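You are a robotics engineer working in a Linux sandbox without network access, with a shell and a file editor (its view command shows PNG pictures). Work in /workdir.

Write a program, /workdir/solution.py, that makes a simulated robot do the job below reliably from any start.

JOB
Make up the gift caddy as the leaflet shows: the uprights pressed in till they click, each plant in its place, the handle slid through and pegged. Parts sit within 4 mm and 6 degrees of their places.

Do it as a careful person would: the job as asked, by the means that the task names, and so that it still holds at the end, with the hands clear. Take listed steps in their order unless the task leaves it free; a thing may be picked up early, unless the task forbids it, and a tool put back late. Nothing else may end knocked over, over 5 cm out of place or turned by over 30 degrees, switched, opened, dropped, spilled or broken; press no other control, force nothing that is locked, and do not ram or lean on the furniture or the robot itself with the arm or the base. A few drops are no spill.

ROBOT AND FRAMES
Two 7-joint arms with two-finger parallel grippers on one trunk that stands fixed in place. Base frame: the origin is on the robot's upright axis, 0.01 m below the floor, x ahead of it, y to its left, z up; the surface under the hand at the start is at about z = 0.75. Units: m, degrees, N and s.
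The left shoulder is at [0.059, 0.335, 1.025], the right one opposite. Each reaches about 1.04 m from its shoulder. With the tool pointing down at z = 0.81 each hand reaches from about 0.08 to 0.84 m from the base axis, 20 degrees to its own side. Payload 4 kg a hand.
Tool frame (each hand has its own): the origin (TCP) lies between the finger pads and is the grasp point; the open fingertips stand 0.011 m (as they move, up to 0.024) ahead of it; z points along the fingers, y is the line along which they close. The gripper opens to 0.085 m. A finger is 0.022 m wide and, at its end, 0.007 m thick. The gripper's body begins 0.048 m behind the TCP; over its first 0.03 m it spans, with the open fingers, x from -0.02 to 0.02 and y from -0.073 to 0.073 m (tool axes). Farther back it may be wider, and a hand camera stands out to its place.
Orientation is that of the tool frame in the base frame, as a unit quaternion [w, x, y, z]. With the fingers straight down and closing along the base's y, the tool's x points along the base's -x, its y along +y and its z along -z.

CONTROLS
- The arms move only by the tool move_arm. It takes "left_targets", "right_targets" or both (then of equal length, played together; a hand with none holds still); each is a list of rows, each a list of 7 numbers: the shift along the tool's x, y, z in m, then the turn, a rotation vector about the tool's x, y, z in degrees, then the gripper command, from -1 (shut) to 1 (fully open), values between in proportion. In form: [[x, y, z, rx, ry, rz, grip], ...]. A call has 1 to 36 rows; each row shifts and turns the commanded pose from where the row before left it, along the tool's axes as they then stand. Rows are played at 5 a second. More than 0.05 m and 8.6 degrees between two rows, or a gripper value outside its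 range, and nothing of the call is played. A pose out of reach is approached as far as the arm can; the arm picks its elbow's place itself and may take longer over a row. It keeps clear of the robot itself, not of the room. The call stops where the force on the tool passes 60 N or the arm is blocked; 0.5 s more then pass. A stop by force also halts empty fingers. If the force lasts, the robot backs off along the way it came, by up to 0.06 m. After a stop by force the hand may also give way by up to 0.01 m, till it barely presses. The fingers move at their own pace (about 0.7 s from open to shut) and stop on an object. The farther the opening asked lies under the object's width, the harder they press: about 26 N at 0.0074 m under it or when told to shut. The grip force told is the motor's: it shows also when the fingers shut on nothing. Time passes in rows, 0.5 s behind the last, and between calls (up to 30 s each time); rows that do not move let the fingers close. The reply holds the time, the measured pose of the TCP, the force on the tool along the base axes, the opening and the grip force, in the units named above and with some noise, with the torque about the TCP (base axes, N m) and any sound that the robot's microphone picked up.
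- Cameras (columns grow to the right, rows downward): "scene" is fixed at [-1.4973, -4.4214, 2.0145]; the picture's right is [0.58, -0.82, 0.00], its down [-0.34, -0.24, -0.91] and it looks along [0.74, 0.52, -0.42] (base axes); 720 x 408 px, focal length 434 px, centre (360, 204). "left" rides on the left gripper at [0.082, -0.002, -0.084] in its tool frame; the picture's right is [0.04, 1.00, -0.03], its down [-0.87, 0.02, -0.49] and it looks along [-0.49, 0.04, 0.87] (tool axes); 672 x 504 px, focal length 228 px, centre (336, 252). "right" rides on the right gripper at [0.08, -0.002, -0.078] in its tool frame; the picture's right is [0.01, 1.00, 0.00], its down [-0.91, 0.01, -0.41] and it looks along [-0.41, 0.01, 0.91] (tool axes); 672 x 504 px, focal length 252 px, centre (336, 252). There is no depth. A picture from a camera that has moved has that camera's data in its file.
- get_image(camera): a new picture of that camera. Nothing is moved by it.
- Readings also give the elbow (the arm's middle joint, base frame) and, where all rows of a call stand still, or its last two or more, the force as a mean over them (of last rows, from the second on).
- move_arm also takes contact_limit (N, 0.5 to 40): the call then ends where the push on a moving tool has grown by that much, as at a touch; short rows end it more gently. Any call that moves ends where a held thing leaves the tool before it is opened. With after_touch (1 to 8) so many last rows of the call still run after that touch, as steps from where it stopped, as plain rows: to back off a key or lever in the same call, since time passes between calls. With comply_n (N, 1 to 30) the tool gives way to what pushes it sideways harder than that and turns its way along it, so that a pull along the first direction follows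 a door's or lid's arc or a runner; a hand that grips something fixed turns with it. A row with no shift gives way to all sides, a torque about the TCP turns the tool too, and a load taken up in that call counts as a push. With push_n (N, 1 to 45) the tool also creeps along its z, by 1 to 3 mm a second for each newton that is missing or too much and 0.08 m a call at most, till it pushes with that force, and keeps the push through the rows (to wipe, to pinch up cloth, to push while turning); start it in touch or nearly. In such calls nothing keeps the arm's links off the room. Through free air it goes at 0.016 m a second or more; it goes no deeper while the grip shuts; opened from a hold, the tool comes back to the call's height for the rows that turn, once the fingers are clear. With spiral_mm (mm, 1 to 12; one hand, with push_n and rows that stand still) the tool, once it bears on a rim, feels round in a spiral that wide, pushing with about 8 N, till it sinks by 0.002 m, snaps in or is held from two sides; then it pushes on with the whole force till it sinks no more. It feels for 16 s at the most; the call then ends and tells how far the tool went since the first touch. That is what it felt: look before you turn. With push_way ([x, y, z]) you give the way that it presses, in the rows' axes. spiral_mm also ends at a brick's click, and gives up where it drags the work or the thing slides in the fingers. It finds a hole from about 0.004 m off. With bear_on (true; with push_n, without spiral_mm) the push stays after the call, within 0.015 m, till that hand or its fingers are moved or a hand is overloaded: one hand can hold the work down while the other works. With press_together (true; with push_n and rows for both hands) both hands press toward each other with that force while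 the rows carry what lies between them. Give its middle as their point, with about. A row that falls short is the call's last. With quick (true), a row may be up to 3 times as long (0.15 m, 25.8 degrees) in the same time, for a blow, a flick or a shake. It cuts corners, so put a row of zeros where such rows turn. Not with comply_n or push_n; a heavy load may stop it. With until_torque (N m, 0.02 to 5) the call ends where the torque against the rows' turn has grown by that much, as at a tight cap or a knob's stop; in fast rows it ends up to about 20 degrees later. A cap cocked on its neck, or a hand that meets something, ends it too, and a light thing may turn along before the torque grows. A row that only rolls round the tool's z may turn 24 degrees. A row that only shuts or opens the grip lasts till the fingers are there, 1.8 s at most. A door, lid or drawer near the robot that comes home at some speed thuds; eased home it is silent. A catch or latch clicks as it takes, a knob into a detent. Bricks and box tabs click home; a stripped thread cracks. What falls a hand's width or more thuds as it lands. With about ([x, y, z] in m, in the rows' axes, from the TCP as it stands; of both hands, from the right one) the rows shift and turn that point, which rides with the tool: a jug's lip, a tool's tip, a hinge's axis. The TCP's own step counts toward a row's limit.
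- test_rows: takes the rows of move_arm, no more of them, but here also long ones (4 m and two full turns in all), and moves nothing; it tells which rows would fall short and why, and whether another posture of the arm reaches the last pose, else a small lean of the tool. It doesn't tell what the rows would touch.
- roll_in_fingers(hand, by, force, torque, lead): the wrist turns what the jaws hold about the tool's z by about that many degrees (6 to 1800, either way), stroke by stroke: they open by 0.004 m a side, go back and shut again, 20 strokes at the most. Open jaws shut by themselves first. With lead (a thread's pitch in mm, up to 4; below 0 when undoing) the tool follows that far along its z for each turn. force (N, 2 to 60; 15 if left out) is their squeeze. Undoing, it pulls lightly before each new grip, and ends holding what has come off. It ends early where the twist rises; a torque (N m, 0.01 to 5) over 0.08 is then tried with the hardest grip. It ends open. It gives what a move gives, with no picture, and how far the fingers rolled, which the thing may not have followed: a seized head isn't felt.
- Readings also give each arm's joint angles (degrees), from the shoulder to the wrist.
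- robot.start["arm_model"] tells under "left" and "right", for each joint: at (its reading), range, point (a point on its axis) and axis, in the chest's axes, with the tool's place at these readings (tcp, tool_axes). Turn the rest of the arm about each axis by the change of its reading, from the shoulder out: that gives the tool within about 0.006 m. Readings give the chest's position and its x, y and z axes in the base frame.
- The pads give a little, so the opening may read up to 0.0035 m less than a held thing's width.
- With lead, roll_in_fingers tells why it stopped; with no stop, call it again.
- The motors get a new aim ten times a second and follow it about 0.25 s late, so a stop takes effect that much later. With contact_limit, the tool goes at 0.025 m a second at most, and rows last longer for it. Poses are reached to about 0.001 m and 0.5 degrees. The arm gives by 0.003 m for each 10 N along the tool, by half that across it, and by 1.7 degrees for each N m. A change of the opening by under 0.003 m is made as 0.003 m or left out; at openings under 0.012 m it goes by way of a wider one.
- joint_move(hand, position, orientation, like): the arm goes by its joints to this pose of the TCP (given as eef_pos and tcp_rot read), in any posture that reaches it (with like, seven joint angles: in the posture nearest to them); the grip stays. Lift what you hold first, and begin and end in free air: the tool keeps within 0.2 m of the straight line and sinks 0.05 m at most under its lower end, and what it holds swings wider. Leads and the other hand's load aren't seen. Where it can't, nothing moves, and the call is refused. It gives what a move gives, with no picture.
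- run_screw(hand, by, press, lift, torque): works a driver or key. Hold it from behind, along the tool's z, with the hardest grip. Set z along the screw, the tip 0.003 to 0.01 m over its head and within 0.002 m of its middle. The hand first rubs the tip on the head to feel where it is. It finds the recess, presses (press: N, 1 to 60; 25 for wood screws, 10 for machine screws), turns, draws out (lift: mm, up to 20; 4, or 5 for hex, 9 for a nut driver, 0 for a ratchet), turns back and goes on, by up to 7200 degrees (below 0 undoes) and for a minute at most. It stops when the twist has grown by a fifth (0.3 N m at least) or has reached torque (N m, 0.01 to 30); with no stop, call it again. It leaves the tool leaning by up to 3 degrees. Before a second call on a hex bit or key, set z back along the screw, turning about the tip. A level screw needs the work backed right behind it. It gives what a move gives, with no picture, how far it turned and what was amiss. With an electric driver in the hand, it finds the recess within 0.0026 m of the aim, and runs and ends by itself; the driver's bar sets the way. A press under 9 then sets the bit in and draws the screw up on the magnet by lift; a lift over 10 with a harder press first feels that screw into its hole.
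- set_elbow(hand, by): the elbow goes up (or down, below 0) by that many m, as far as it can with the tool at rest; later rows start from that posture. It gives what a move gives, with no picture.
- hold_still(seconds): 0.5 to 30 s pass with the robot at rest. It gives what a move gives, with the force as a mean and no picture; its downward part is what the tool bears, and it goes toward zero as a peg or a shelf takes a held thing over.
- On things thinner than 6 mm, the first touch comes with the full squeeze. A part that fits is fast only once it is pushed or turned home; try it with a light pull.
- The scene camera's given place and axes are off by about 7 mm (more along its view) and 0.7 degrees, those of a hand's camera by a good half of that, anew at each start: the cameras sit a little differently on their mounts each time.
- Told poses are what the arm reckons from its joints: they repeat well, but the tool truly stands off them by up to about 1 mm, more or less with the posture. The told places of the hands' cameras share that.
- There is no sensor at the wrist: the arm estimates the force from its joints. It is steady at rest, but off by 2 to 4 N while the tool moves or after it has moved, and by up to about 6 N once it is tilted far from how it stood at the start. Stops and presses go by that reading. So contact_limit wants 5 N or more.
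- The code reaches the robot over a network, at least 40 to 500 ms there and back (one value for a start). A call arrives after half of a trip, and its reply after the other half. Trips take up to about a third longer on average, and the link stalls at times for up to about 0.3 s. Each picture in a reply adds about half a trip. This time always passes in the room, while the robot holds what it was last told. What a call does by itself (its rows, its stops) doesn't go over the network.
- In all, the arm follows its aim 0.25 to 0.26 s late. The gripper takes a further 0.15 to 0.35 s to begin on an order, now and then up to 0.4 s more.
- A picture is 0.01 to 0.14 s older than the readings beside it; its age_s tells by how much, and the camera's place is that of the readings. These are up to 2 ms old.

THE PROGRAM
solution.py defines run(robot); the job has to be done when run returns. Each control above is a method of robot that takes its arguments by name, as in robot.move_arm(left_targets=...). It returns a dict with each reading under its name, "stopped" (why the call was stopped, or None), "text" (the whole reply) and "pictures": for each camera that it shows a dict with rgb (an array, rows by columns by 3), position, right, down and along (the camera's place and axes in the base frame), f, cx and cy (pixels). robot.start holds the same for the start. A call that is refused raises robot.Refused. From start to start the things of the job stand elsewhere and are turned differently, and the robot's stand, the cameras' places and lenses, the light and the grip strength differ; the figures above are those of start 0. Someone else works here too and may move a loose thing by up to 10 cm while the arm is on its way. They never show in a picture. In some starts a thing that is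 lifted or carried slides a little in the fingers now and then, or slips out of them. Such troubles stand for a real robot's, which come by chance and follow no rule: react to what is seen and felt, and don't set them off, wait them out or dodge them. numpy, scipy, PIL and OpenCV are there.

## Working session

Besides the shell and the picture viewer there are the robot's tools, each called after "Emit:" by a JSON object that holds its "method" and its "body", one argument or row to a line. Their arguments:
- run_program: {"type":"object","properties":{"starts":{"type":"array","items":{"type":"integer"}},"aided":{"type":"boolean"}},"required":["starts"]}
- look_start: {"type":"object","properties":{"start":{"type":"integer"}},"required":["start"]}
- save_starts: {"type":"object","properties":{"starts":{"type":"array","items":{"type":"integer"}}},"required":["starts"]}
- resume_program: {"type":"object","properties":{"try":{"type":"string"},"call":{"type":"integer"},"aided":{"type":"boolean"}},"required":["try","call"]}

Start 0 reads:
time_s: 0.0
left_eef_pos: [0.5026, 0.2059, 1.0467]
left_tcp_rot: [0.001, -0.001, 1.0, 0.0]
left_contact_force: [0.0, 0.0, 0.0]
left_wrist_torque: [0.0, 0.0, 0.0]
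left_grip_width: 0.0852
left_grip_force: 0.1
left_joint angles: [-10.7, 26.4, -41.9, 79.1, 17.5, 80.9, 149.1]
left_elbow: [0.2389, 0.3711, 1.4029]
right_eef_pos: [0.4867, -0.2409, 1.0679]
right_tcp_rot: [0.0, 0.0, 1.0, 0.0]
right_contact_force: [0.0, 0.0, 0.0]
right_wrist_torque: [0.0, 0.0, 0.0]
right_grip_width: 0.0852
right_grip_force: 0.2
right_joint angles: [-27.4, 29.8, -65.2, 80.2, 26.9, 86.6, 143.7]
right_elbow: [0.2371, -0.4319, 1.3931]
chest position: [0.0, 0.0001, 1.0249]
chest axes: [[1.0, 0.0003, 0.0], [-0.0003, 1.0, 0.0], [0.0, 0.0, 1.0]]
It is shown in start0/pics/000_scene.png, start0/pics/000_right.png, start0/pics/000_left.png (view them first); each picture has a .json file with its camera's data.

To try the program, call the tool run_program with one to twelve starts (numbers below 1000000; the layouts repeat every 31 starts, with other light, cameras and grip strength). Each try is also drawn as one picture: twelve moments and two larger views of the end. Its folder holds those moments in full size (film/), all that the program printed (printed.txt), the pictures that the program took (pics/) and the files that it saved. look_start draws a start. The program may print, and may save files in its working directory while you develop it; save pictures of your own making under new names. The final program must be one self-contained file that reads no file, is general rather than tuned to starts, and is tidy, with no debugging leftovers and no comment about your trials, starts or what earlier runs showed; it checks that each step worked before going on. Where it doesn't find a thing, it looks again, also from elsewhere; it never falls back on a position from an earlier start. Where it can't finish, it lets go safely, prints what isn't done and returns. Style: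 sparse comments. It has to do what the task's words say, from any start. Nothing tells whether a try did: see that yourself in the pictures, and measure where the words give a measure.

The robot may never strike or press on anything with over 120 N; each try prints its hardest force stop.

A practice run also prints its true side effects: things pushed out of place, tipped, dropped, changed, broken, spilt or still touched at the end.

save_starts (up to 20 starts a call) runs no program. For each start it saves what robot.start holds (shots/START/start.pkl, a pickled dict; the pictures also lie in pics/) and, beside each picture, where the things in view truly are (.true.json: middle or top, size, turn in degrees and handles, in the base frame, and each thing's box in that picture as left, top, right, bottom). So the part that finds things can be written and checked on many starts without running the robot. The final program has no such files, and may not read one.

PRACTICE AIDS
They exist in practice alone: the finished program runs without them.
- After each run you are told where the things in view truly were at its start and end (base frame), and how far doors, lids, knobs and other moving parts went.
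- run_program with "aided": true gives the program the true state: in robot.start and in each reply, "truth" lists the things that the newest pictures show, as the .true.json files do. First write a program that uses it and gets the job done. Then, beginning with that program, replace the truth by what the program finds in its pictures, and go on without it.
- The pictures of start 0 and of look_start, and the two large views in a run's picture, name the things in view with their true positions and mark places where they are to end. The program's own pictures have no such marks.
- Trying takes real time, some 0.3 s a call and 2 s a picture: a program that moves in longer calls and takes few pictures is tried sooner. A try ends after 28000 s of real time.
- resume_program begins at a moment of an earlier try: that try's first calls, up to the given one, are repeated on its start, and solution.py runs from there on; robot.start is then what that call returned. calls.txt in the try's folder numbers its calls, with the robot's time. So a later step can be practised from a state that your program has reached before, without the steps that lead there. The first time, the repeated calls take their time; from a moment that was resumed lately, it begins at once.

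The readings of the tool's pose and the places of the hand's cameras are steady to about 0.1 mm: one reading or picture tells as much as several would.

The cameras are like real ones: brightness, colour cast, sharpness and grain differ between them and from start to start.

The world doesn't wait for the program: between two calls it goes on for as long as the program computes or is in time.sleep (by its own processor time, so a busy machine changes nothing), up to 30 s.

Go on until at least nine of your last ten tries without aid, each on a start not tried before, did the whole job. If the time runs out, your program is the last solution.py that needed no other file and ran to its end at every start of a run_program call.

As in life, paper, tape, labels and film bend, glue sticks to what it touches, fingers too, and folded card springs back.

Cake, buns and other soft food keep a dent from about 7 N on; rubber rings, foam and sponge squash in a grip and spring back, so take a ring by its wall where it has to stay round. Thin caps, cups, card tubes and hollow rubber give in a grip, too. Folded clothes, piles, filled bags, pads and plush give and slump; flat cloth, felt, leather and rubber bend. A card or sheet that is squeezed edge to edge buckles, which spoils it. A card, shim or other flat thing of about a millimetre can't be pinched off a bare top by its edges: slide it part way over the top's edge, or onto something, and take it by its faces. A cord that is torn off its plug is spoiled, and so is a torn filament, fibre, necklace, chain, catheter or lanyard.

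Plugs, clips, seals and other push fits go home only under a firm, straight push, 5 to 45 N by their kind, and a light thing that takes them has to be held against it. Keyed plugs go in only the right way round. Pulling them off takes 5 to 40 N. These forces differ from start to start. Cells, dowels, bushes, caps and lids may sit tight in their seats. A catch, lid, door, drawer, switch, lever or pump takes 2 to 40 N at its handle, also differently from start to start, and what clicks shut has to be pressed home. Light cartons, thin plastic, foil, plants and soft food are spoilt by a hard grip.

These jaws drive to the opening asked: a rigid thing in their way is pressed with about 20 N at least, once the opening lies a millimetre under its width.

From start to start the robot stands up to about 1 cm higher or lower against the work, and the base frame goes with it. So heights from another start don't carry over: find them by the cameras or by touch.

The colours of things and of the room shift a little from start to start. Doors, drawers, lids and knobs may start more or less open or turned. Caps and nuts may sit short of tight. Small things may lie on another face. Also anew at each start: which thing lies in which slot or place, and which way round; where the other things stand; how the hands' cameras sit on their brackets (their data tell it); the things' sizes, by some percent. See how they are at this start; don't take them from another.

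```bash
cd /workdir; ls -laR . | head -60; cat start0/pics/*.json; nproc; free -g; python3 -V; pip list 2>/dev/null | head -50
```

```text
.:
total 16
drwxr-xr-x  4 agent agent 4096 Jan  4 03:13 .
drwxr-xr-x 22 root  root  4096 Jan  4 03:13 ..
drwxr-xr-x  2 agent agent 4096 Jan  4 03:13 pics
drwxr-xr-x  3 agent agent 4096 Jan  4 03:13 start0

./pics:
total 8
drwxr-xr-x 2 agent agent 4096 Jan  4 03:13 .
drwxr-xr-x 4 agent agent 4096 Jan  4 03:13 ..

./start0:
total 12
drwxr-xr-x 3 agent agent 4096 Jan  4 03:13 .
drwxr-xr-x 4 agent agent 4096 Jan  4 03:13 ..
drwxr-xr-x 2 agent agent 4096 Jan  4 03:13 pics

./start0/pics:
total 1560
drwxr-xr-x 2 agent agent   4096 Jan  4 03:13 .
drwxr-xr-x 3 agent agent   4096 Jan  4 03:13 ..
-rw-r--r-- 1 agent agent    194 Jan  1  1970 000_left.json
-rw-r--r-- 1 agent agent 552679 Jan  1  1970 000_left.png
-rw-r--r-- 1 agent agent    199 Jan  1  1970 000_right.json
-rw-r--r-- 1 agent agent 510810 Jan  1  1970 000_right.png
-rw-r--r-- 1 agent agent    200 Jan  1  1970 000_scene.json
-rw-r--r-- 1 agent agent 507913 Jan  1  1970 000_scene.png
{"position": [0.4203, 0.2048, 1.131], "right": [-0.0431, 0.9987, 0.0257], "down": [0.871, 0.025, 0.4906], "along": [0.4894, 0.0435, -0.871], "f": 228.1, "cx": 336.0, "cy": 252.0, "age_s": 0.048}{"position": [0.4065, -0.2436, 1.1457], "right": [-0.0146, 0.9999, 0.0006], "down": [0.9128, 0.0131, 0.4082], "along": [0.4081, 0.0066, -0.9129], "f": 252.0, "cx": 336.0, "cy": 252.0, "age_s": 0.037}{"position": [-1.4973, -4.4214, 2.0145], "right": [0.5756, -0.8177, 0.0], "down": [-0.3403, -0.2396, -0.9093], "along": [0.7435, 0.5234, -0.4162], "f": 433.9, "cx": 360.0, "cy": 204.0, "age_s": 0.028}2
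               total        used        free      shared  buff/cache   available
Mem:               3           0           3           0           0           3
Swap:              0           0           0
Python 3.13.15
```

View /workdir/start0/pics/000_scene.png

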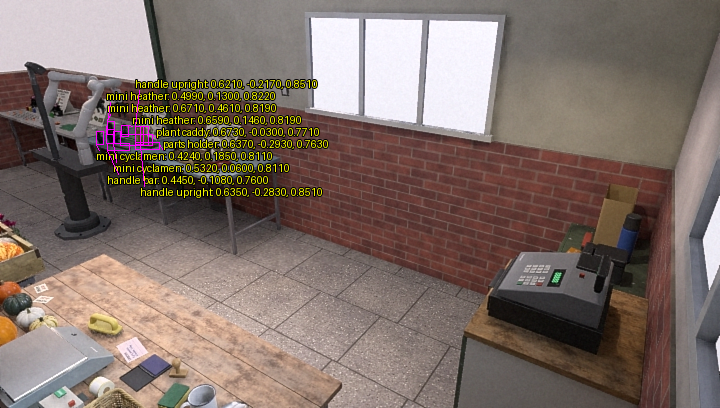

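View /workdir/start0/pics/000_right.png

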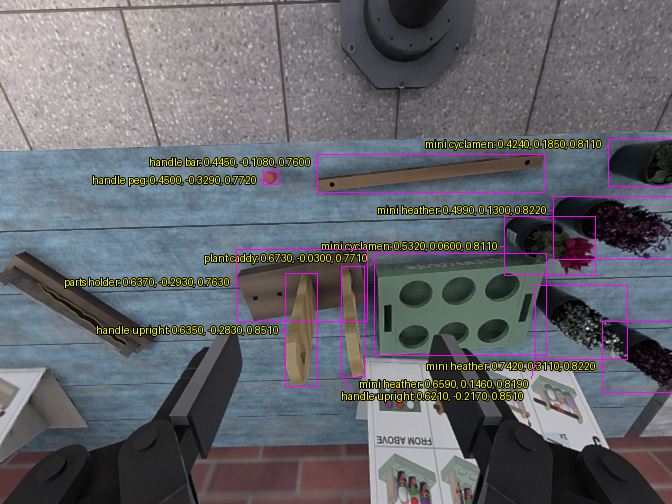

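View /workdir/start0/pics/000_left.png

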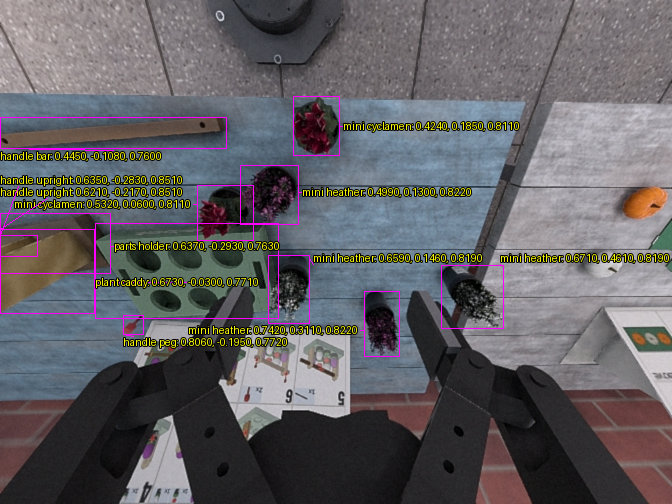

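Emit:
{"method": "save_starts", "body": {
  "starts": [0,1,2,3,4,5,6,7,8,9]
}}

```text
shots/0: start.pkl, pics/000_scene.true.json, pics/000_right.true.json, pics/000_left.true.json
shots/1: start.pkl, pics/000_scene.true.json, pics/000_right.true.json, pics/000_left.true.json
shots/2: start.pkl, pics/000_scene.true.json, pics/000_right.true.json, pics/000_left.true.json
shots/3: start.pkl, pics/000_scene.true.json, pics/000_right.true.json, pics/000_left.true.json
shots/4: start.pkl, pics/000_scene.true.json, pics/000_right.true.json, pics/000_left.true.json
shots/5: start.pkl, pics/000_scene.true.json, pics/000_right.true.json, pics/000_left.true.json
shots/6: start.pkl, pics/000_scene.true.json, pics/000_right.true.json, pics/000_left.true.json
shots/7: start.pkl, pics/000_scene.true.json, pics/000_right.true.json, pics/000_left.true.json
shots/8: start.pkl, pics/000_scene.true.json, pics/000_right.true.json, pics/000_left.true.json
shots/9: start.pkl, pics/000_scene.true.json, pics/000_right.true.json, pics/000_left.true.json
```

Emit:
{"method": "look_start", "body": {
  "start": 1
}}

```text
time_s: 0.0
left_eef_pos: [0.4564, 0.0585, 1.0039]
left_tcp_rot: [0.0, -0.001, 1.0, -0.001]
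left_contact_force: [0.0, 0.0, 0.0]
left_wrist_torque: [0.0, 0.0, 0.0]
left_grip_width: 0.0851
left_grip_force: 0.0
left_joint angles: [21.5, 26.8, -20.0, 81.2, 9.3, 73.5, 137.7]
left_elbow: [0.2372, 0.2669, 1.4011]
right_eef_pos: [0.4267, -0.3366, 1.0898]
right_tcp_rot: [0.001, 0.001, 1.0, 0.0]
right_contact_force: [0.0, 0.0, 0.0]
right_wrist_torque: [0.0, 0.0, 0.0]
right_grip_width: 0.0851
right_grip_force: 0.0
right_joint angles: [-56.7, 29.2, -88.0, 88.7, 29.2, 90.1, 149.0]
right_elbow: [0.1599, -0.5031, 1.3948]
chest position: [0.0001, 0.0001, 1.0247]
chest axes: [[1.0, -0.0002, 0.0], [0.0002, 1.0, 0.0], [0.0, 0.0, 1.0]]
pictures: runs/002_start1/pics/000_scene.png, runs/002_start1/pics/000_right.png, runs/002_start1/pics/000_left.png
```

```bash
cd /workdir; ls -R shots/0 runs; cat shots/0/pics/000_left.true.json; echo; cat shots/0/pics/000_right.true.json; echo; cat shots/0/pics/000_scene.true.json; echo; python3 -c "
import pickle
s=pickle.load(open('shots/0/start.pkl','rb'))
for k,v in s.items():
    if k!='pictures': print(k, repr(v))
for k,v in s['pictures'].items(): print(k, {a:(b if a!='rgb' else b.shape) for a,b in v.items()})
"; python3 -c "
import numpy, scipy, cv2, PIL; print(numpy.__version__, scipy.__version__, cv2.__version__, PIL.__version__)
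import matplotlib"; which gcc g++ cc; python3 -c "import sklearn"; python3 -c "import torch"
```

```text
runs:
002_start1

runs/002_start1:
pics

runs/002_start1/pics:
000_left.json
000_left.png
000_right.json
000_right.png
000_scene.json
000_scene.png

shots/0:
pics
start.pkl

shots/0/pics:
000_left.json
000_left.png
000_left.true.json
000_right.json
000_right.png
000_right.true.json
000_scene.json
000_scene.png
000_scene.true.json
{"time_s": 0.0, "things": [{"name": "plant caddy", "centre": [0.673, -0.03, 0.771], "size": [0.265, 0.17, 0.041], "yaw": 96.0, "tilt": 0, "foot_top_z": [0.75, 0.791], "box": [95, 223, 278, 318]}, {"name": "mini heather", "centre": [0.742, 0.311, 0.822], "size": [0.058, 0.057, 0.144], "yaw": 46.0, "tilt": 0, "foot_top_z": [0.75, 0.894], "box": [364, 291, 399, 356]}, {"name": "mini cyclamen", "centre": [0.424, 0.185, 0.811], "size": [0.058, 0.057, 0.122], "yaw": -143.0, "tilt": 0, "foot_top_z": [0.75, 0.871], "box": [293, 96, 339, 155]}, {"name": "mini heather", "centre": [0.659, 0.146, 0.819], "size": [0.058, 0.057, 0.138], "yaw": 153.0, "tilt": 0, "foot_top_z": [0.75, 0.888], "box": [268, 255, 309, 323]}, {"name": "mini heather", "centre": [0.671, 0.461, 0.819], "size": [0.058, 0.057, 0.138], "yaw": -86.0, "tilt": 0, "foot_top_z": [0.75, 0.888], "box": [441, 265, 503, 328]}, {"name": "mini cyclamen", "centre": [0.532, 0.06, 0.811], "size": [0.058, 0.057, 0.122], "yaw": 18.0, "tilt": 0, "foot_top_z": [0.75, 0.871], "box": [197, 185, 253, 240]}, {"name": "mini heather", "centre": [0.499, 0.13, 0.822], "size": [0.058, 0.057, 0.144], "yaw": 113.0, "tilt": 0, "foot_top_z": [0.75, 0.894], "box": [240, 165, 298, 224]}, {"name": "handle peg", "centre": [0.45, -0.329, 0.772], "size": [0.017, 0.017, 0.045], "yaw": -77.0, "tilt": 0, "foot_top_z": [0.75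, 0.794]}, {"name": "handle peg", "centre": [0.806, -0.195, 0.772], "size": [0.017, 0.017, 0.045], "yaw": 1.0, "tilt": 0, "foot_top_z": [0.75, 0.794], "box": [123, 315, 143, 334]}, {"name": "handle bar", "centre": [0.445, -0.108, 0.76], "size": [0.319, 0.017, 0.021], "yaw": -83.0, "tilt": 0, "foot_top_z": [0.75, 0.771], "box": [0, 117, 226, 148]}, {"name": "handle upright", "centre": [0.621, -0.217, 0.851], "size": [0.012, 0.058, 0.195], "yaw": 102.0, "tilt": 0, "foot_top_z": [0.754, 0.949], "box": [0, 229, 94, 313]}, {"name": "handle upright", "centre": [0.635, -0.283, 0.851], "size": [0.012, 0.058, 0.195], "yaw": 102.0, "tilt": 0, "foot_top_z": [0.754, 0.949], "box": [0, 235, 37, 256]}, {"name": "parts holder", "centre": [0.637, -0.293, 0.763], "size": [0.207, 0.093, 0.027], "yaw": -78.0, "tilt": 0, "foot_top_z": [0.75, 0.777], "box": [0, 213, 110, 273]}]}
{"time_s": 0.0, "things": [{"name": "plant caddy", "centre": [0.673, -0.03, 0.771], "size": [0.265, 0.17, 0.041], "yaw": 96.0, "tilt": 0, "foot_top_z": [0.75, 0.791], "box": [374, 253, 546, 355]}, {"name": "mini heather", "centre": [0.742, 0.311, 0.822], "size": [0.058, 0.057, 0.144], "yaw": 46.0, "tilt": 0, "foot_top_z": [0.75, 0.894], "box": [602, 321, 672, 392]}, {"name": "mini cyclamen", "centre": [0.424, 0.185, 0.811], "size": [0.058, 0.057, 0.122], "yaw": -143.0, "tilt": 0, "foot_top_z": [0.75, 0.871], "box": [608, 139, 672, 186]}, {"name": "mini heather", "centre": [0.659, 0.146, 0.819], "size": [0.058, 0.057, 0.138], "yaw": 153.0, "tilt": 0, "foot_top_z": [0.75, 0.888], "box": [535, 285, 627, 359]}, {"name": "mini heather", "centre": [0.671, 0.461, 0.819], "size": [0.058, 0.057, 0.138], "yaw": -86.0, "tilt": 0, "foot_top_z": [0.75, 0.888]}, {"name": "mini cyclamen", "centre": [0.532, 0.06, 0.811], "size": [0.058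, 0.057, 0.122], "yaw": 18.0, "tilt": 0, "foot_top_z": [0.75, 0.871], "box": [504, 216, 595, 275]}, {"name": "mini heather", "centre": [0.499, 0.13, 0.822], "size": [0.058, 0.057, 0.144], "yaw": 113.0, "tilt": 0, "foot_top_z": [0.75, 0.894], "box": [553, 196, 672, 259]}, {"name": "handle peg", "centre": [0.45, -0.329, 0.772], "size": [0.017, 0.017, 0.045], "yaw": -77.0, "tilt": 0, "foot_top_z": [0.75, 0.794], "box": [263, 171, 278, 184]}, {"name": "handle peg", "centre": [0.806, -0.195, 0.772], "size": [0.017, 0.017, 0.045], "yaw": 1.0, "tilt": 0, "foot_top_z": [0.75, 0.794]}, {"name": "handle bar", "centre": [0.445, -0.108, 0.76], "size": [0.319, 0.017, 0.021], "yaw": -83.0, "tilt": 0, "foot_top_z": [0.75, 0.771], "box": [317, 154, 544, 192]}, {"name": "handle upright", "centre": [0.621, -0.217, 0.851], "size": [0.012, 0.058, 0.195], "yaw": 102.0, "tilt": 0, "foot_top_z": [0.754, 0.949], "box": [341, 266, 364, 377]}, {"name": "handle upright", "centre": [0.635, -0.283, 0.851], "size": [0.012, 0.058, 0.195], "yaw": 102.0, "tilt": 0, "foot_top_z": [0.754, 0.949], "box": [285, 273, 317, 386]}, {"name": "parts holder", "centre": [0.637, -0.293, 0.763], "size": [0.207, 0.093, 0.027], "yaw": -78.0, "tilt": 0, "foot_top_z": [0.75, 0.777], "box": [236, 249, 367, 321]}]}
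{"time_s": 0.0, "things": [{"name": "plant caddy", "centre": [0.673, -0.03, 0.771], "size": [0.265, 0.17, 0.041], "yaw": 96.0, "tilt": 0, "foot_top_z": [0.75, 0.791], "box": [120, 134, 152, 145]}, {"name": "mini heather", "centre": [0.742, 0.311, 0.822], "size": [0.058, 0.057, 0.144], "yaw": 46.0, "tilt": 0, "foot_top_z": [0.75, 0.894]}, {"name": "mini cyclamen", "centre": [0.424, 0.185, 0.811], "size": [0.058, 0.057, 0.122], "yaw": -143.0, "tilt": 0, "foot_top_z": [0.75, 0.871], "box": [96, 131, 103, 144]}, {"name": "mini heather", "centre": [0.659, 0.146, 0.819], "size": [0.058, 0.057, 0.138], "yaw": 153.0, "tilt": 0, "foot_top_z": [0.75, 0.888], "box": [121, 125, 128, 136]}, {"name": "mini heather", "centre": [0.671, 0.461, 0.819], "size": [0.058, 0.057, 0.138], "yaw": -86.0, "tilt": 0, "foot_top_z": [0.75, 0.888], "box": [107, 121, 114, 134]}, {"name": "mini cyclamen", "centre": [0.532, 0.06, 0.811], "size": [0.058, 0.057, 0.122], "yaw": 18.0, "tilt": 0, "foot_top_z": [0.75, 0.871], "box": [113, 131, 120, 143]}, {"name": "mini heather", "centre": [0.499, 0.13, 0.822], "size": [0.058, 0.057, 0.144], "yaw": 113.0, "tilt": 0, "foot_top_z": [0.75, 0.894], "box": [106, 129, 114, 143]}, {"name": "handle peg", "centre": [0.45, -0.329, 0.772], "size": [0.017, 0.017, 0.045], "yaw": -77.0, "tilt": 0, "foot_top_z": [0.75, 0.794]}, {"name": "handle peg", "centre": [0.806, -0.195, 0.772], "size": [0.017, 0.017, 0.045], "yaw": 1.0, "tilt": 0, "foot_top_z": [0.75, 0.794]}, {"name": "handle bar", "centre": [0.445, -0.108, 0.76], "size": [0.319, 0.017, 0.021], "yaw": -83.0, "tilt": 0, "foot_top_z": [0.75, 0.771], "box": [107, 143, 129, 150]}, {"name": "handle upright", "centre": [0.621, -0.217, 0.851], "size": [0.012, 0.058, 0.195], "yaw": 102.0, "tilt": 0, "foot_top_z": [0.754, 0.949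], "box": [135, 126, 143, 144]}, {"name": "handle upright", "centre": [0.635, -0.283, 0.851], "size": [0.012, 0.058, 0.195], "yaw": 102.0, "tilt": 0, "foot_top_z": [0.754, 0.949], "box": [140, 126, 148, 145]}, {"name": "parts holder", "centre": [0.637, -0.293, 0.763], "size": [0.207, 0.093, 0.027], "yaw": -78.0, "tilt": 0, "foot_top_z": [0.75, 0.777], "box": [135, 142, 159, 149]}]}
stopped None
text 'time_s: 0.0\nleft_eef_pos: [0.5026, 0.2059, 1.0467]\nleft_tcp_rot: [0.001, -0.001, 1.0, 0.0]\nleft_contact_force: [0.0, 0.0, 0.0]\nleft_wrist_torque: [0.0, 0.0, 0.0]\nleft_grip_width: 0.0852\nleft_grip_force: 0.1\nleft_joint angles: [-10.7, 26.4, -41.9, 79.1, 17.5, 80.9, 149.1]\nleft_elbow: [0.2389, 0.3711, 1.4029]\nright_eef_pos: [0.4867, -0.2409, 1.0679]\nright_tcp_rot: [0.0, 0.0, 1.0, 0.0]\nright_contact_force: [0.0, 0.0, 0.0]\nright_wrist_torque: [0.0, 0.0, 0.0]\nright_grip_width: 0.0852\nright_grip_force: 0.2\nright_joint angles: [-27.4, 29.8, -65.2, 80.2, 26.9, 86.6, 143.7]\nright_elbow: [0.2371, -0.4319, 1.3931]\nchest position: [0.0, 0.0001, 1.0249]\nchest axes: [[1.0, 0.0003, 0.0], [-0.0003, 1.0, 0.0], [0.0, 0.0, 1.0]]'
time_s 0.0
left_eef_pos [0.5026, 0.2059, 1.0467]
left_tcp_rot [0.001, -0.001, 1.0, 0.0]
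left_contact_force [0.0, 0.0, 0.0]
left_wrist_torque [0.0, 0.0, 0.0]
left_grip_width 0.0852
left_grip_force 0.1
left_joint angles [-10.7, 26.4, -41.9, 79.1, 17.5, 80.9, 149.1]
left_elbow [0.2389, 0.3711, 1.4029]
right_eef_pos [0.4867, -0.2409, 1.0679]
right_tcp_rot [0.0, 0.0, 1.0, 0.0]
right_contact_force [0.0, 0.0, 0.0]
right_wrist_torque [0.0, 0.0, 0.0]
right_grip_width 0.0852
right_grip_force 0.2
right_joint angles [-27.4, 29.8, -65.2, 80.2, 26.9, 86.6, 143.7]
right_elbow [0.2371, -0.4319, 1.3931]
chest position [0.0, 0.0001, 1.0249]
chest axes [[1.0, 0.0003, 0.0], [-0.0003, 1.0, 0.0], [0.0, 0.0, 1.0]]
arm_model {'left': {'at': [-10.7, 26.43, -41.89, 79.12, 17.53, 80.93, 149.06], 'range': [[-175.0, 175.0], [-126.0, 126.0], [-175.0, 175.0], [2.0, 145.0], [-175.0, 175.0], [-117.0, 117.0], [-175.0, 175.0]], 'point': [[0.06, 0.33, -0.1284], [0.059, 0.3353, 0.0], [0.1498, 0.3589, 0.1884], [0.239, 0.371, 0.3787], [0.4128, 0.2599, 0.348], [0.5025, 0.2061, 0.3314], [0.5026, 0.2058, 0.1639]], 'axis': [[0.0, 0.0, -1.0], [-0.1857, 0.9826, 0.0], [0.4374, 0.0827, 0.8955], [0.4492, 0.8426, -0.2972], [0.8476, -0.507, -0.1564], [0.5134, 0.8582, 0.0003], [0.0012, -0.0004, -1.0]], 'slides': [False, False, False, False, False, False, False], 'tcp': [0.5028, 0.2058, 0.0219], 'tool_axes': [[-1.0, -0.0009, -0.0012], [-0.0009, 1.0, -0.0004], [0.0012, -0.0004, -1.0]]}, 'right': {'at': [-27.35, 29.84, -65.24, 80.24, 26.93, 86.64, 143.67], 'range': [[-175.0, 175.0], [-126.0, 126.0], [-175.0, 175.0], [2.0, 145.0], [-175.0, 175.0], [-117.0, 117.0], [-175.0, 175.0]], 'point': [[0.06, -0.33, -0.1284], [0.0575, -0.3348, 0.0], [0.1476, -0.3885, 0.1825], [0.2373, -0.4319, 0.3679], [0.4017, -0.304, 0.3586], [0.4868, -0.2412, 0.3524], [0.4867, -0.2411, 0.185]], 'axis': [[0.0, 0.0, 1.0], [0.4595, 0.8882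, 0.0], [-0.4419, 0.2286, -0.8675], [-0.5072, 0.734, 0.4518], [-0.8042, -0.5916, 0.0583], [-0.5926, 0.8055, -0.0005], [-0.0005, 0.0002, 1.0]], 'slides': [False, False, False, False, False, False, False], 'tcp': [0.4868, -0.2411, 0.0429], 'tool_axes': [[-1.0, -0.0002, -0.0005], [-0.0002, 1.0, -0.0002], [0.0005, -0.0002, -1.0]]}}
scene {'position': array([-1.4973, -4.4214,  2.0145]), 'right': array([ 0.5756, -0.8177,  0.    ]), 'down': array([-0.3403, -0.2396, -0.9093]), 'along': array([ 0.7435,  0.5234, -0.4162]), 'f': 433.9, 'cx': 360.0, 'cy': 204.0, 'age_s': 0.028, 'rgb': (408, 720, 3)}
right {'position': array([ 0.4065, -0.2436,  1.1457]), 'right': array([-1.460e-02,  9.999e-01,  6.000e-04]), 'down': array([0.9128, 0.0131, 0.4082]), 'along': array([ 0.4081,  0.0066, -0.9129]), 'f': 252.0, 'cx': 336.0, 'cy': 252.0, 'age_s': 0.037, 'rgb': (504, 672, 3)}
left {'position': array([0.4203, 0.2048, 1.131 ]), 'right': array([-0.0431,  0.9987,  0.0257]), 'down': array([0.871 , 0.025 , 0.4906]), 'along': array([ 0.4894,  0.0435, -0.871 ]), 'f': 228.1, 'cx': 336.0, 'cy': 252.0, 'age_s': 0.048, 'rgb': (504, 672, 3)}
2.3.5 1.16.1 4.12.0 12.3.0Traceback (most recent call last):
  File "<string>", line 3, in <module>
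    import matplotlib
ModuleNotFoundError: No module named 'matplotlib'
which: no gcc in (/usr/local/sbin:/usr/local/bin:/usr/sbin:/usr/bin:/sbin:/bin)
which: no g++ in (/usr/local/sbin:/usr/local/bin:/usr/sbin:/usr/bin:/sbin:/bin)
which: no cc in (/usr/local/sbin:/usr/local/bin:/usr/sbin:/usr/bin:/sbin:/bin)
Traceback (most recent call last):
  File "<string>", line 1, in <module>
    import sklearn
ModuleNotFoundError: No module named 'sklearn'
Traceback (most recent call last):
  File "<string>", line 1, in <module>
    import torch
ModuleNotFoundError: No module named 'torch'
```

View /workdir/runs/002_start1/pics/000_left.png

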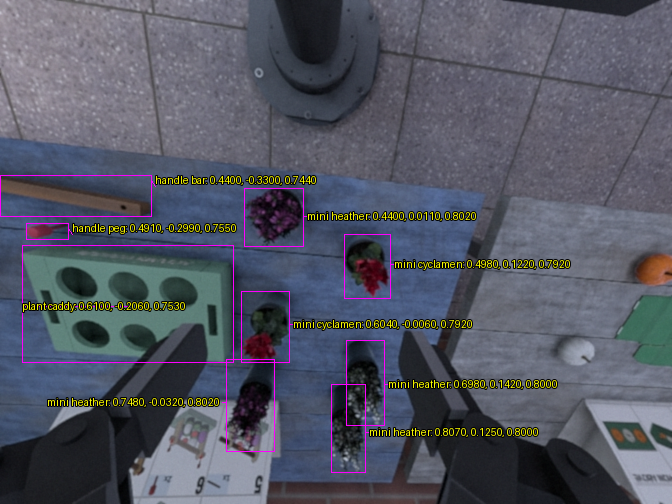

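View /workdir/runs/002_start1/pics/000_right.png

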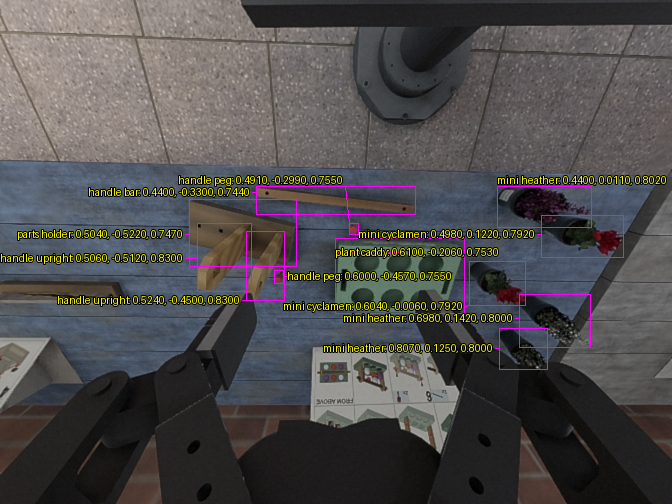

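Emit:
{"method": "save_starts", "body": {
  "starts": [10,11,12,13,14,15,16,17,18,19]
}}

```text
shots/10: start.pkl, pics/000_scene.true.json, pics/000_right.true.json, pics/000_left.true.json
shots/11: start.pkl, pics/000_scene.true.json, pics/000_right.true.json, pics/000_left.true.json
shots/12: start.pkl, pics/000_scene.true.json, pics/000_right.true.json, pics/000_left.true.json
shots/13: start.pkl, pics/000_scene.true.json, pics/000_right.true.json, pics/000_left.true.json
shots/14: start.pkl, pics/000_scene.true.json, pics/000_right.true.json, pics/000_left.true.json
shots/15: start.pkl, pics/000_scene.true.json, pics/000_right.true.json, pics/000_left.true.json
shots/16: start.pkl, pics/000_scene.true.json, pics/000_right.true.json, pics/000_left.true.json
shots/17: start.pkl, pics/000_scene.true.json, pics/000_right.true.json, pics/000_left.true.json
shots/18: start.pkl, pics/000_scene.true.json, pics/000_right.true.json, pics/000_left.true.json
shots/19: start.pkl, pics/000_scene.true.json, pics/000_right.true.json, pics/000_left.true.json
```

```bash
cd /workdir; mkdir -p dev; cat > dev/tab.py <<'E'
import json,glob,sys,pickle,os
import numpy as np
from scipy.spatial.transform import Rotation as R
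for s in sorted(map(int,os.listdir('shots'))):
    st=pickle.load(open(f'shots/{s}/start.pkl','rb'))
    th={}
    for c in ('left','right','scene'):
        for t in json.load(open(f'shots/{s}/pics/000_{c}.true.json'))['things']:
            th[(t['name'],tuple(t['centre']))]=t
    print('== start',s, st['left_eef_pos'],st['right_eef_pos'])
    for h in ('left','right'):
        p=st['pictures'][h]; q=st[h+'_tcp_rot']; Rm=R.from_quat(q[1:]+q[:1]).as_matrix()
        print('  cam',h,np.round(Rm.T@(p['position']-st[h+'_eef_pos']),3),np.round(Rm.T@p['along'],2),p['f'])
    for k in sorted(th):
        t=th[k]; print('  ',t['name'],t['centre'],t['size'],t['yaw'],t['tilt'],t['foot_top_z'])
E
python3 dev/tab.py | head -175
```

```text
== start 0 [0.5026, 0.2059, 1.0467] [0.4867, -0.2409, 1.0679]
  cam left [ 0.082 -0.001 -0.084] [-0.49  0.04  0.87] 228.1
  cam right [ 0.08  -0.003 -0.078] [-0.41  0.01  0.91] 252.0
   handle bar [0.445, -0.108, 0.76] [0.319, 0.017, 0.021] -83.0 0 [0.75, 0.771]
   handle peg [0.45, -0.329, 0.772] [0.017, 0.017, 0.045] -77.0 0 [0.75, 0.794]
   handle peg [0.806, -0.195, 0.772] [0.017, 0.017, 0.045] 1.0 0 [0.75, 0.794]
   handle upright [0.621, -0.217, 0.851] [0.012, 0.058, 0.195] 102.0 0 [0.754, 0.949]
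   handle upright [0.635, -0.283, 0.851] [0.012, 0.058, 0.195] 102.0 0 [0.754, 0.949]
   mini cyclamen [0.424, 0.185, 0.811] [0.058, 0.057, 0.122] -143.0 0 [0.75, 0.871]
   mini cyclamen [0.532, 0.06, 0.811] [0.058, 0.057, 0.122] 18.0 0 [0.75, 0.871]
   mini heather [0.499, 0.13, 0.822] [0.058, 0.057, 0.144] 113.0 0 [0.75, 0.894]
   mini heather [0.659, 0.146, 0.819] [0.058, 0.057, 0.138] 153.0 0 [0.75, 0.888]
   mini heather [0.671, 0.461, 0.819] [0.058, 0.057, 0.138] -86.0 0 [0.75, 0.888]
   mini heather [0.742, 0.311, 0.822] [0.058, 0.057, 0.144] 46.0 0 [0.75, 0.894]
   parts holder [0.637, -0.293, 0.763] [0.207, 0.093, 0.027] -78.0 0 [0.75, 0.777]
   plant caddy [0.673, -0.03, 0.771] [0.265, 0.17, 0.041] 96.0 0 [0.75, 0.791]
== start 1 [0.4564, 0.0585, 1.0039] [0.4267, -0.3366, 1.0898]
  cam left [ 0.078  0.003 -0.081] [-0.35  0.06  0.93] 234.5
  cam right [ 0.076 -0.001 -0.079] [-0.41  0.01  0.91] 218.6
   handle bar [0.44, -0.33, 0.744] [0.304, 0.016, 0.02] -97.0 0 [0.734, 0.753]
   handle peg [0.491, -0.299, 0.755] [0.016, 0.016, 0.042] -123.0 0 [0.734, 0.776]
   handle peg [0.6, -0.457, 0.755] [0.016, 0.016, 0.042] -27.0 0 [0.734, 0.776]
   handle upright [0.506, -0.512, 0.83] [0.012, 0.055, 0.186] 74.0 0 [0.738, 0.923]
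   handle upright [0.524, -0.45, 0.83] [0.012, 0.055, 0.186] -108.0 0 [0.738, 0.923]
   mini cyclamen [0.498, 0.122, 0.792] [0.055, 0.054, 0.116] 52.0 0 [0.734, 0.85]
   mini cyclamen [0.604, -0.006, 0.792] [0.055, 0.054, 0.116] 125.0 0 [0.734, 0.85]
   mini heather [0.44, 0.011, 0.802] [0.055, 0.054, 0.137] -22.0 0 [0.734, 0.871]
   mini heather [0.698, 0.142, 0.8] [0.055, 0.055, 0.132] -165.0 0 [0.734, 0.865]
   mini heather [0.748, -0.032, 0.802] [0.055, 0.054, 0.137] -16.0 0 [0.734, 0.871]
   mini heather [0.807, 0.125, 0.8] [0.055, 0.055, 0.132] -145.0 0 [0.734, 0.865]
   parts holder [0.504, -0.522, 0.747] [0.198, 0.089, 0.026] -106.0 0 [0.734, 0.759]
   plant caddy [0.61, -0.206, 0.753] [0.253, 0.162, 0.04] -93.0 0 [0.734, 0.773]
== start 2 [0.5282, 0.1266, 1.0238] [0.4488, -0.3072, 1.0529]
  cam left [ 0.081  0.003 -0.08 ] [-0.35 -0.01  0.93] 226.5
  cam right [ 0.086  0.005 -0.081] [-0.36 -0.01  0.93] 220.7
   handle bar [0.451, -0.136, 0.741] [0.317, 0.016, 0.021] -103.0 0 [0.73, 0.751]
   handle peg [0.609, -0.362, 0.752] [0.016, 0.016, 0.044] 20.0 0 [0.73, 0.775]
   handle peg [0.661, -0.405, 0.752] [0.016, 0.016, 0.044] 97.0 0 [0.73, 0.775]
   handle upright [0.522, -0.512, 0.831] [0.012, 0.058, 0.194] 90.0 0 [0.734, 0.928]
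   handle upright [0.522, -0.445, 0.831] [0.012, 0.058, 0.194] 90.0 0 [0.734, 0.928]
   mini cyclamen [0.553, -0.082, 0.791] [0.058, 0.056, 0.121] 157.0 0 [0.73, 0.851]
   mini cyclamen [0.64, 0.167, 0.791] [0.058, 0.056, 0.121] -147.0 0 [0.73, 0.851]
   mini heather [0.567, 0.01, 0.799] [0.058, 0.057, 0.137] -166.0 0 [0.73, 0.868]
   mini heather [0.683, -0.007, 0.799] [0.058, 0.057, 0.137] -106.0 0 [0.73, 0.868]
   mini heather [0.71, -0.08, 0.802] [0.058, 0.056, 0.143] -33.0 0 [0.73, 0.873]
   mini heather [0.777, 0.13, 0.802] [0.058, 0.056, 0.143] 49.0 0 [0.73, 0.873]
   parts holder [0.522, -0.522, 0.744] [0.206, 0.093, 0.027] -90.0 0 [0.73, 0.757]
   plant caddy [0.67, -0.259, 0.751] [0.264, 0.169, 0.041] 161.0 0 [0.73, 0.771]
== start 3 [0.4281, 0.1668, 1.069] [0.4601, -0.2894, 1.0432]
  cam left [ 0.078 -0.005 -0.084] [-0.41  0.04  0.91] 259.2
  cam right [ 0.08  -0.002 -0.08 ] [-0.51 -0.03  0.86] 246.7
   handle bar [0.519, -0.2, 0.756] [0.324, 0.017, 0.021] -83.0 0 [0.745, 0.766]
   handle peg [0.56, -0.381, 0.768] [0.017, 0.017, 0.045] 33.0 0 [0.745, 0.791]
   handle peg [0.732, -0.423, 0.768] [0.017, 0.017, 0.045] 46.0 0 [0.745, 0.791]
   handle upright [0.641, -0.42, 0.848] [0.013, 0.059, 0.198] 99.0 0 [0.749, 0.947]
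   handle upright [0.652, -0.488, 0.848] [0.013, 0.059, 0.198] 99.0 0 [0.749, 0.947]
   mini cyclamen [0.539, 0.066, 0.807] [0.059, 0.058, 0.124] -176.0 0 [0.745, 0.869]
   mini cyclamen [0.585, -0.014, 0.807] [0.059, 0.058, 0.124] -49.0 0 [0.745, 0.869]
   mini heather [0.577, -0.23, 0.818] [0.059, 0.057, 0.146] -30.0 0 [0.745, 0.891]
   mini heather [0.66, 0.022, 0.818] [0.059, 0.057, 0.146] -120.0 0 [0.745, 0.891]
   mini heather [0.724, 0.224, 0.815] [0.059, 0.058, 0.14] -171.0 0 [0.745, 0.886]
   mini heather [0.788, 0.115, 0.815] [0.059, 0.058, 0.14] 59.0 0 [0.745, 0.886]
   parts holder [0.653, -0.498, 0.759] [0.21, 0.095, 0.027] -81.0 0 [0.745, 0.773]
   plant caddy [0.734, -0.163, 0.766] [0.269, 0.173, 0.042] 89.0 0 [0.745, 0.787]
== start 4 [0.4032, 0.2211, 1.0959] [0.5205, -0.1549, 1.0173]
  cam left [ 0.077  0.006 -0.085] [-0.39 -0.05  0.92] 217.2
  cam right [ 0.086 -0.005 -0.082] [-0.46 -0.02  0.89] 213.0
   handle bar [0.512, -0.083, 0.753] [0.304, 0.016, 0.02] -81.0 0 [0.743, 0.763]
   handle peg [0.474, -0.179, 0.765] [0.016, 0.016, 0.042] -136.0 0 [0.743, 0.786]
   handle peg [0.751, -0.394, 0.765] [0.016, 0.016, 0.042] 41.0 0 [0.743, 0.786]
   handle upright [0.511, -0.337, 0.84] [0.012, 0.055, 0.186] 119.0 0 [0.747, 0.933]
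   handle upright [0.541, -0.393, 0.84] [0.012, 0.055, 0.186] 119.0 0 [0.747, 0.933]
   mini cyclamen [0.498, 0.219, 0.801] [0.055, 0.054, 0.116] 99.0 0 [0.743, 0.859]
   mini cyclamen [0.617, 0.372, 0.801] [0.055, 0.054, 0.116] -77.0 0 [0.743, 0.859]
   mini heather [0.466, 0.331, 0.809] [0.055, 0.054, 0.132] 178.0 0 [0.743, 0.875]
   mini heather [0.571, 0.117, 0.809] [0.055, 0.054, 0.132] -173.0 0 [0.743, 0.875]
   mini heather [0.599, 0.227, 0.812] [0.055, 0.054, 0.137] -127.0 0 [0.743, 0.88]
   mini heather [0.685, 0.236, 0.812] [0.055, 0.054, 0.137] -96.0 0 [0.743, 0.88]
   parts holder [0.546, -0.402, 0.756] [0.197, 0.089, 0.026] -61.0 0 [0.743, 0.769]
   plant caddy [0.686, -0.099, 0.763] [0.253, 0.162, 0.039] -117.0 0 [0.743, 0.783]
== start 5 [0.5161, 0.1707, 1.033] [0.464, -0.2836, 1.0534]
  cam left [ 0.077 -0.006 -0.082] [-0.36 -0.07  0.93] 212.7
  cam right [ 0.074  0.001 -0.077] [-0.37 -0.05  0.93] 264.3
   handle bar [0.401, -0.133, 0.743] [0.329, 0.017, 0.021] 75.0 0 [0.732, 0.753]
   handle peg [0.407, -0.66, 0.755] [0.017, 0.017, 0.046] 146.0 0 [0.732, 0.778]
   handle peg [0.455, -0.613, 0.755] [0.017, 0.017, 0.046] -52.0 0 [0.732, 0.778]
   handle upright [0.578, -0.461, 0.837] [0.013, 0.06, 0.201] 53.0 0 [0.736, 0.937]
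   handle upright [0.62, -0.406, 0.837] [0.013, 0.06, 0.201] 53.0 0 [0.736, 0.937]
   mini cyclamen [0.395, 0.076, 0.795] [0.06, 0.058, 0.125] 10.0 0 [0.732, 0.857]
   mini cyclamen [0.497, 0.081, 0.795] [0.06, 0.058, 0.125] -98.0 0 [0.732, 0.857]
   mini heather [0.492, 0.192, 0.806] [0.06, 0.058, 0.148] 60.0 0 [0.732, 0.88]
   mini heather [0.553, 0.019, 0.803] [0.06, 0.059, 0.142] 137.0 0 [0.732, 0.874]
   mini heather [0.666, 0.136, 0.806] [0.06, 0.058, 0.148] 52.0 0 [0.732, 0.88]
   mini heather [0.683, 0.216, 0.803] [0.06, 0.059, 0.142] 109.0 0 [0.732, 0.874]
   parts holder [0.572, -0.469, 0.746] [0.214, 0.096, 0.028] -127.0 0 [0.732, 0.76]
   plant caddy [0.532, -0.196, 0.753] [0.273, 0.175, 0.043] 86.0 0 [0.732, 0.775]
== start 6 [0.5176, 0.1674, 1.0188] [0.4588, -0.2918, 1.019]
  cam left [ 0.081  0.001 -0.079] [-0.49  0.05  0.87] 224.3
  cam right [ 0.079  0.005 -0.079] [-0.46 -0.03  0.89] 239.4
   handle bar [0.452, -0.188, 0.742] [0.327, 0.017, 0.021] -96.0 0 [0.731, 0.753]
   handle peg [0.463, -0.374, 0.754] [0.017, 0.017, 0.046] -4.0 0 [0.731, 0.777]
   handle upright [0.552, -0.388, 0.835] [0.013, 0.059, 0.2] 100.0 0 [0.736, 0.935]
   handle upright [0.564, -0.456, 0.835] [0.013, 0.059, 0.2] 100.0 0 [0.736, 0.935]
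   mini cyclamen [0.537, 0.282, 0.794] [0.059, 0.058, 0.125] 156.0 0 [0.731, 0.856]
   mini cyclamen [0.627, 0.264, 0.794] [0.059, 0.058, 0.125] -149.0 0 [0.731, 0.856]
   mini heather [0.528, 0.11, 0.805] [0.059, 0.058, 0.147] -31.0 0 [0.731, 0.879]
   mini heather [0.613, 0.13, 0.805] [0.059, 0.058, 0.147] -142.0 0 [0.731, 0.879]
   mini heather [0.645, 0.013, 0.802] [0.059, 0.059, 0.142] -165.0 0 [0.731, 0.873]
   mini heather [0.776, 0.147, 0.802] [0.059, 0.059, 0.142] -36.0 0 [0.731, 0.873]
   parts holder [0.566, -0.466, 0.745] [0.212, 0.096, 0.028] -80.0 0 [0.731, 0.759]
   plant caddy [0.64, -0.187, 0.753] [0.272, 0.174, 0.042] 134.0 0 [0.731, 0.774]
== start 7 [0.531, 0.1147, 0.997] [0.5104, -0.3643, 1.0266]
  cam left [ 0.075  0.003 -0.081] [-0.41  0.02  0.91] 256.5
  cam right [ 0.078 -0.001 -0.08 ] [-0.43  0.06  0.9 ] 250.6
   handle bar [0.566, -0.3, 0.744] [0.318, 0.017, 0.021] -83.0 0 [0.734, 0.754]
   handle peg [0.587, -0.71, 0.756] [0.017, 0.017, 0.044] -159.0 0 [0.734, 0.778]
   handle peg [0.644, -0.525, 0.756] [0.017, 0.017, 0.044] 54.0 0 [0.734, 0.778]
   handle upright [0.73, -0.542, 0.835] [0.012, 0.058, 0.194] 84.0 0 [0.738, 0.932]
   handle upright [0.736, -0.475, 0.835] [0.012, 0.058, 0.194] 82.0 0 [0.738, 0.932]
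   mini cyclamen [0.571, 0.05, 0.794] [0.058, 0.057, 0.121] -55.0 0 [0.734, 0.855]
   mini cyclamen [0.825, -0.018, 0.794] [0.058, 0.057, 0.121] 103.0 0 [0.734, 0.855]
   mini heather [0.607, 0.158, 0.802] [0.058, 0.057, 0.138] 173.0 0 [0.734, 0.871]
   mini heather [0.67, -0.089, 0.805] [0.058, 0.056, 0.143] 114.0 0 [0.734, 0.877]
   mini heather [0.72, 0.089, 0.802] [0.058, 0.057, 0.138] -114.0 0 [0.734, 0.871]
   mini heather [0.777, 0.186, 0.805] [0.058, 0.056, 0.143] -177.0 0 [0.734, 0.877]
   parts holder [0.729, -0.552, 0.747] [0.207, 0.093, 0.027] -96.0 0 [0.734, 0.76]
   plant caddy [0.724, -0.287, 0.754] [0.264, 0.169, 0.041] -91.0 0 [0.734, 0.775]
== start 8 [0.5134, 0.179, 1.0295] [0.5058, -0.1993, 1.0066]
  cam left [ 0.076 -0.003 -0.082] [-0.43  0.04  0.9 ] 243.0
  cam right [ 0.081  0.006 -0.081] [-0.49 -0.01  0.87] 218.8
   handle bar [0.436, -0.118, 0.74] [0.312, 0.016, 0.02] -85.0 0 [0.73, 0.75]
   handle peg [0.68, -0.322, 0.752] [0.016, 0.016, 0.043] 147.0 0 [0.73, 0.774]
   handle peg [0.709, -0.239, 0.752] [0.016, 0.016, 0.043] 132.0 0 [0.73, 0.774]
   handle upright [0.536, -0.461, 0.829] [0.012, 0.057, 0.19] 83.0 0 [0.734, 0.924]
   handle upright [0.545, -0.396, 0.829] [0.012, 0.057, 0.19] 83.0 0 [0.734, 0.924]
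   leaflet [0.917, -0.163, 0.871] [0.445, 0.204, 0.281] -72.0 0 [0.73, 1.011]
   mini cyclamen [0.527, 0.342, 0.789] [0.057, 0.055, 0.119] 71.0 0 [0.73, 0.849]
   mini cyclamen [0.584, 0.203, 0.789] [0.057, 0.055, 0.119] -59.0 0 [0.73, 0.849]
   mini heather [0.437, 0.266, 0.8] [0.057, 0.055, 0.14] 21.0 0 [0.73, 0.87]
   mini heather [0.559, 0.045, 0.797] [0.057, 0.056, 0.135] 40.0 0 [0.73, 0.865]
   mini heather [0.631, 0.057, 0.8] [0.057, 0.055, 0.14] -45.0 0 [0.73, 0.87]
   mini heather [0.748, 0.23, 0.797] [0.057, 0.056, 0.135] -6.0 0 [0.73, 0.865]
   parts holder [0.535, -0.471, 0.743] [0.202, 0.091, 0.026] -97.0 0 [0.73, 0.756]
   plant caddy [0.568, -0.139, 0.75] [0.259, 0.166, 0.04] -83.0 0 [0.73, 0.771]
== start 9 [0.5018, 0.208, 1.0032] [0.4344, -0.1507, 1.0634]
  cam left [ 0.075 -0.006 -0.08 ] [-0.43 -0.02  0.9 ] 265.6
  cam right [ 0.08  -0.006 -0.081] [-0.38 -0.05  0.92] 260.2
   handle bar [0.49, -0.135, 0.742] [0.326, 0.017, 0.021] -86.0 0 [0.731, 0.753]
   handle peg [0.53, -0.53, 0.754] [0.017, 0.017, 0.046] 10.0 0 [0.731, 0.777]
   handle peg [0.607, -0.373, 0.754] [0.017, 0.017, 0.046] -66.0 0 [0.731, 0.777]
   handle upright [0.711, -0.396, 0.835] [0.013, 0.059, 0.199] 89.0 0 [0.736, 0.935]
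   handle upright [0.713, -0.327, 0.835] [0.013, 0.059, 0.199] 89.0 0 [0.736, 0.935]
   mini cyclamen [0.494, 0.12, 0.794] [0.059, 0.058, 0.124] 71.0 0 [0.731, 0.856]
   mini cyclamen [0.69, 0.057, 0.794] [0.059, 0.058, 0.124] -81.0 0 [0.731, 0.856]
   mini heather [0.598, 0.111, 0.802] [0.059, 0.058, 0.141] 154.0 0 [0.731, 0.873]
   mini heather [0.633, 0.321, 0.802] [0.059, 0.058, 0.141] 177.0 0 [0.731, 0.873]
   mini heather [0.686, 0.151, 0.805] [0.059, 0.058, 0.147] 75.0 0 [0.731, 0.878]
   mini heather [0.719, 0.262, 0.805] [0.059, 0.058, 0.147] 178.0 0 [0.731, 0.878]
   plant caddy [0.655, -0.126, 0.753] [0.271, 0.174, 0.042] 94.0 0 [0.731, 0.774]
== start 10 [0.5202, 0.1577, 1.0108] [0.3031, -0.5764, 1.0915]
  cam left [ 0.077  0.002 -0.078] [-0.44  0.04  0.9 ] 237.6
  cam right [ 0.077 -0.001 -0.084] [-0.49 -0.03  0.87] 264.1
   handle bar [0.552, -0.156, 0.757] [0.328, 0.017, 0.021] -87.0 0 [0.747, 0.768]
   handle peg [0.717, -0.382, 0.77] [0.017, 0.017, 0.046] -146.0 0 [0.747, 0.792]
   handle peg [0.776, -0.388, 0.77] [0.017, 0.017, 0.046] 88.0 0 [0.747, 0.792]
   handle upright [0.631, -0.441, 0.851] [0.013, 0.06, 0.2] 88.0 0 [0.751, 0.951]
   handle upright [0.634, -0.372, 0.851] [0.013, 0.06, 0.2] 88.0 0 [0.751, 0.951]
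   mini cyclamen [0.649, 0.057, 0.809] [0.06, 0.058, 0.125] -143.0 0 [0.747, 0.872]
   mini cyclamen [0.882, 0.236, 0.809] [0.06, 0.058, 0.125] -84.0 0 [0.747, 0.872]
   mini heather [0.483, 0.123, 0.818] [0.06, 0.059, 0.142] 136.0 0 [0.747, 0.889]
   mini heather [0.546, 0.281, 0.821] [0.06, 0.058, 0.148] 6.0 0 [0.747, 0.894]
   mini heather [0.666, 0.195, 0.821] [0.06, 0.058, 0.148] 105.0 0 [0.747, 0.894]
   mini heather [0.729, 0.332, 0.818] [0.06, 0.059, 0.142] -112.0 0 [0.747, 0.889]
   plant caddy [0.687, -0.124, 0.768] [0.273, 0.175, 0.043] -84.0 0 [0.747, 0.789]
== start 11 [0.5402, 0.058, 1.1042] [0.4789, -0.4046, 1.0434]Traceback (most recent call last):
  File "/workdir/dev/tab.py", line 15, in <module>
    t=th[k]; print('  ',t['name'],t['centre'],t['size'],t['yaw'],t['tilt'],t['foot_top_z'])
             ~~~~~^^^^^^^^^^^^^^^^^^^^^^^^^^^^^^^^^^^^^^^^^^^^^^^^^^^^^^^^^^^^^^^^^^^^^^^^^
BrokenPipeError: [Errno 32] Broken pipe
```

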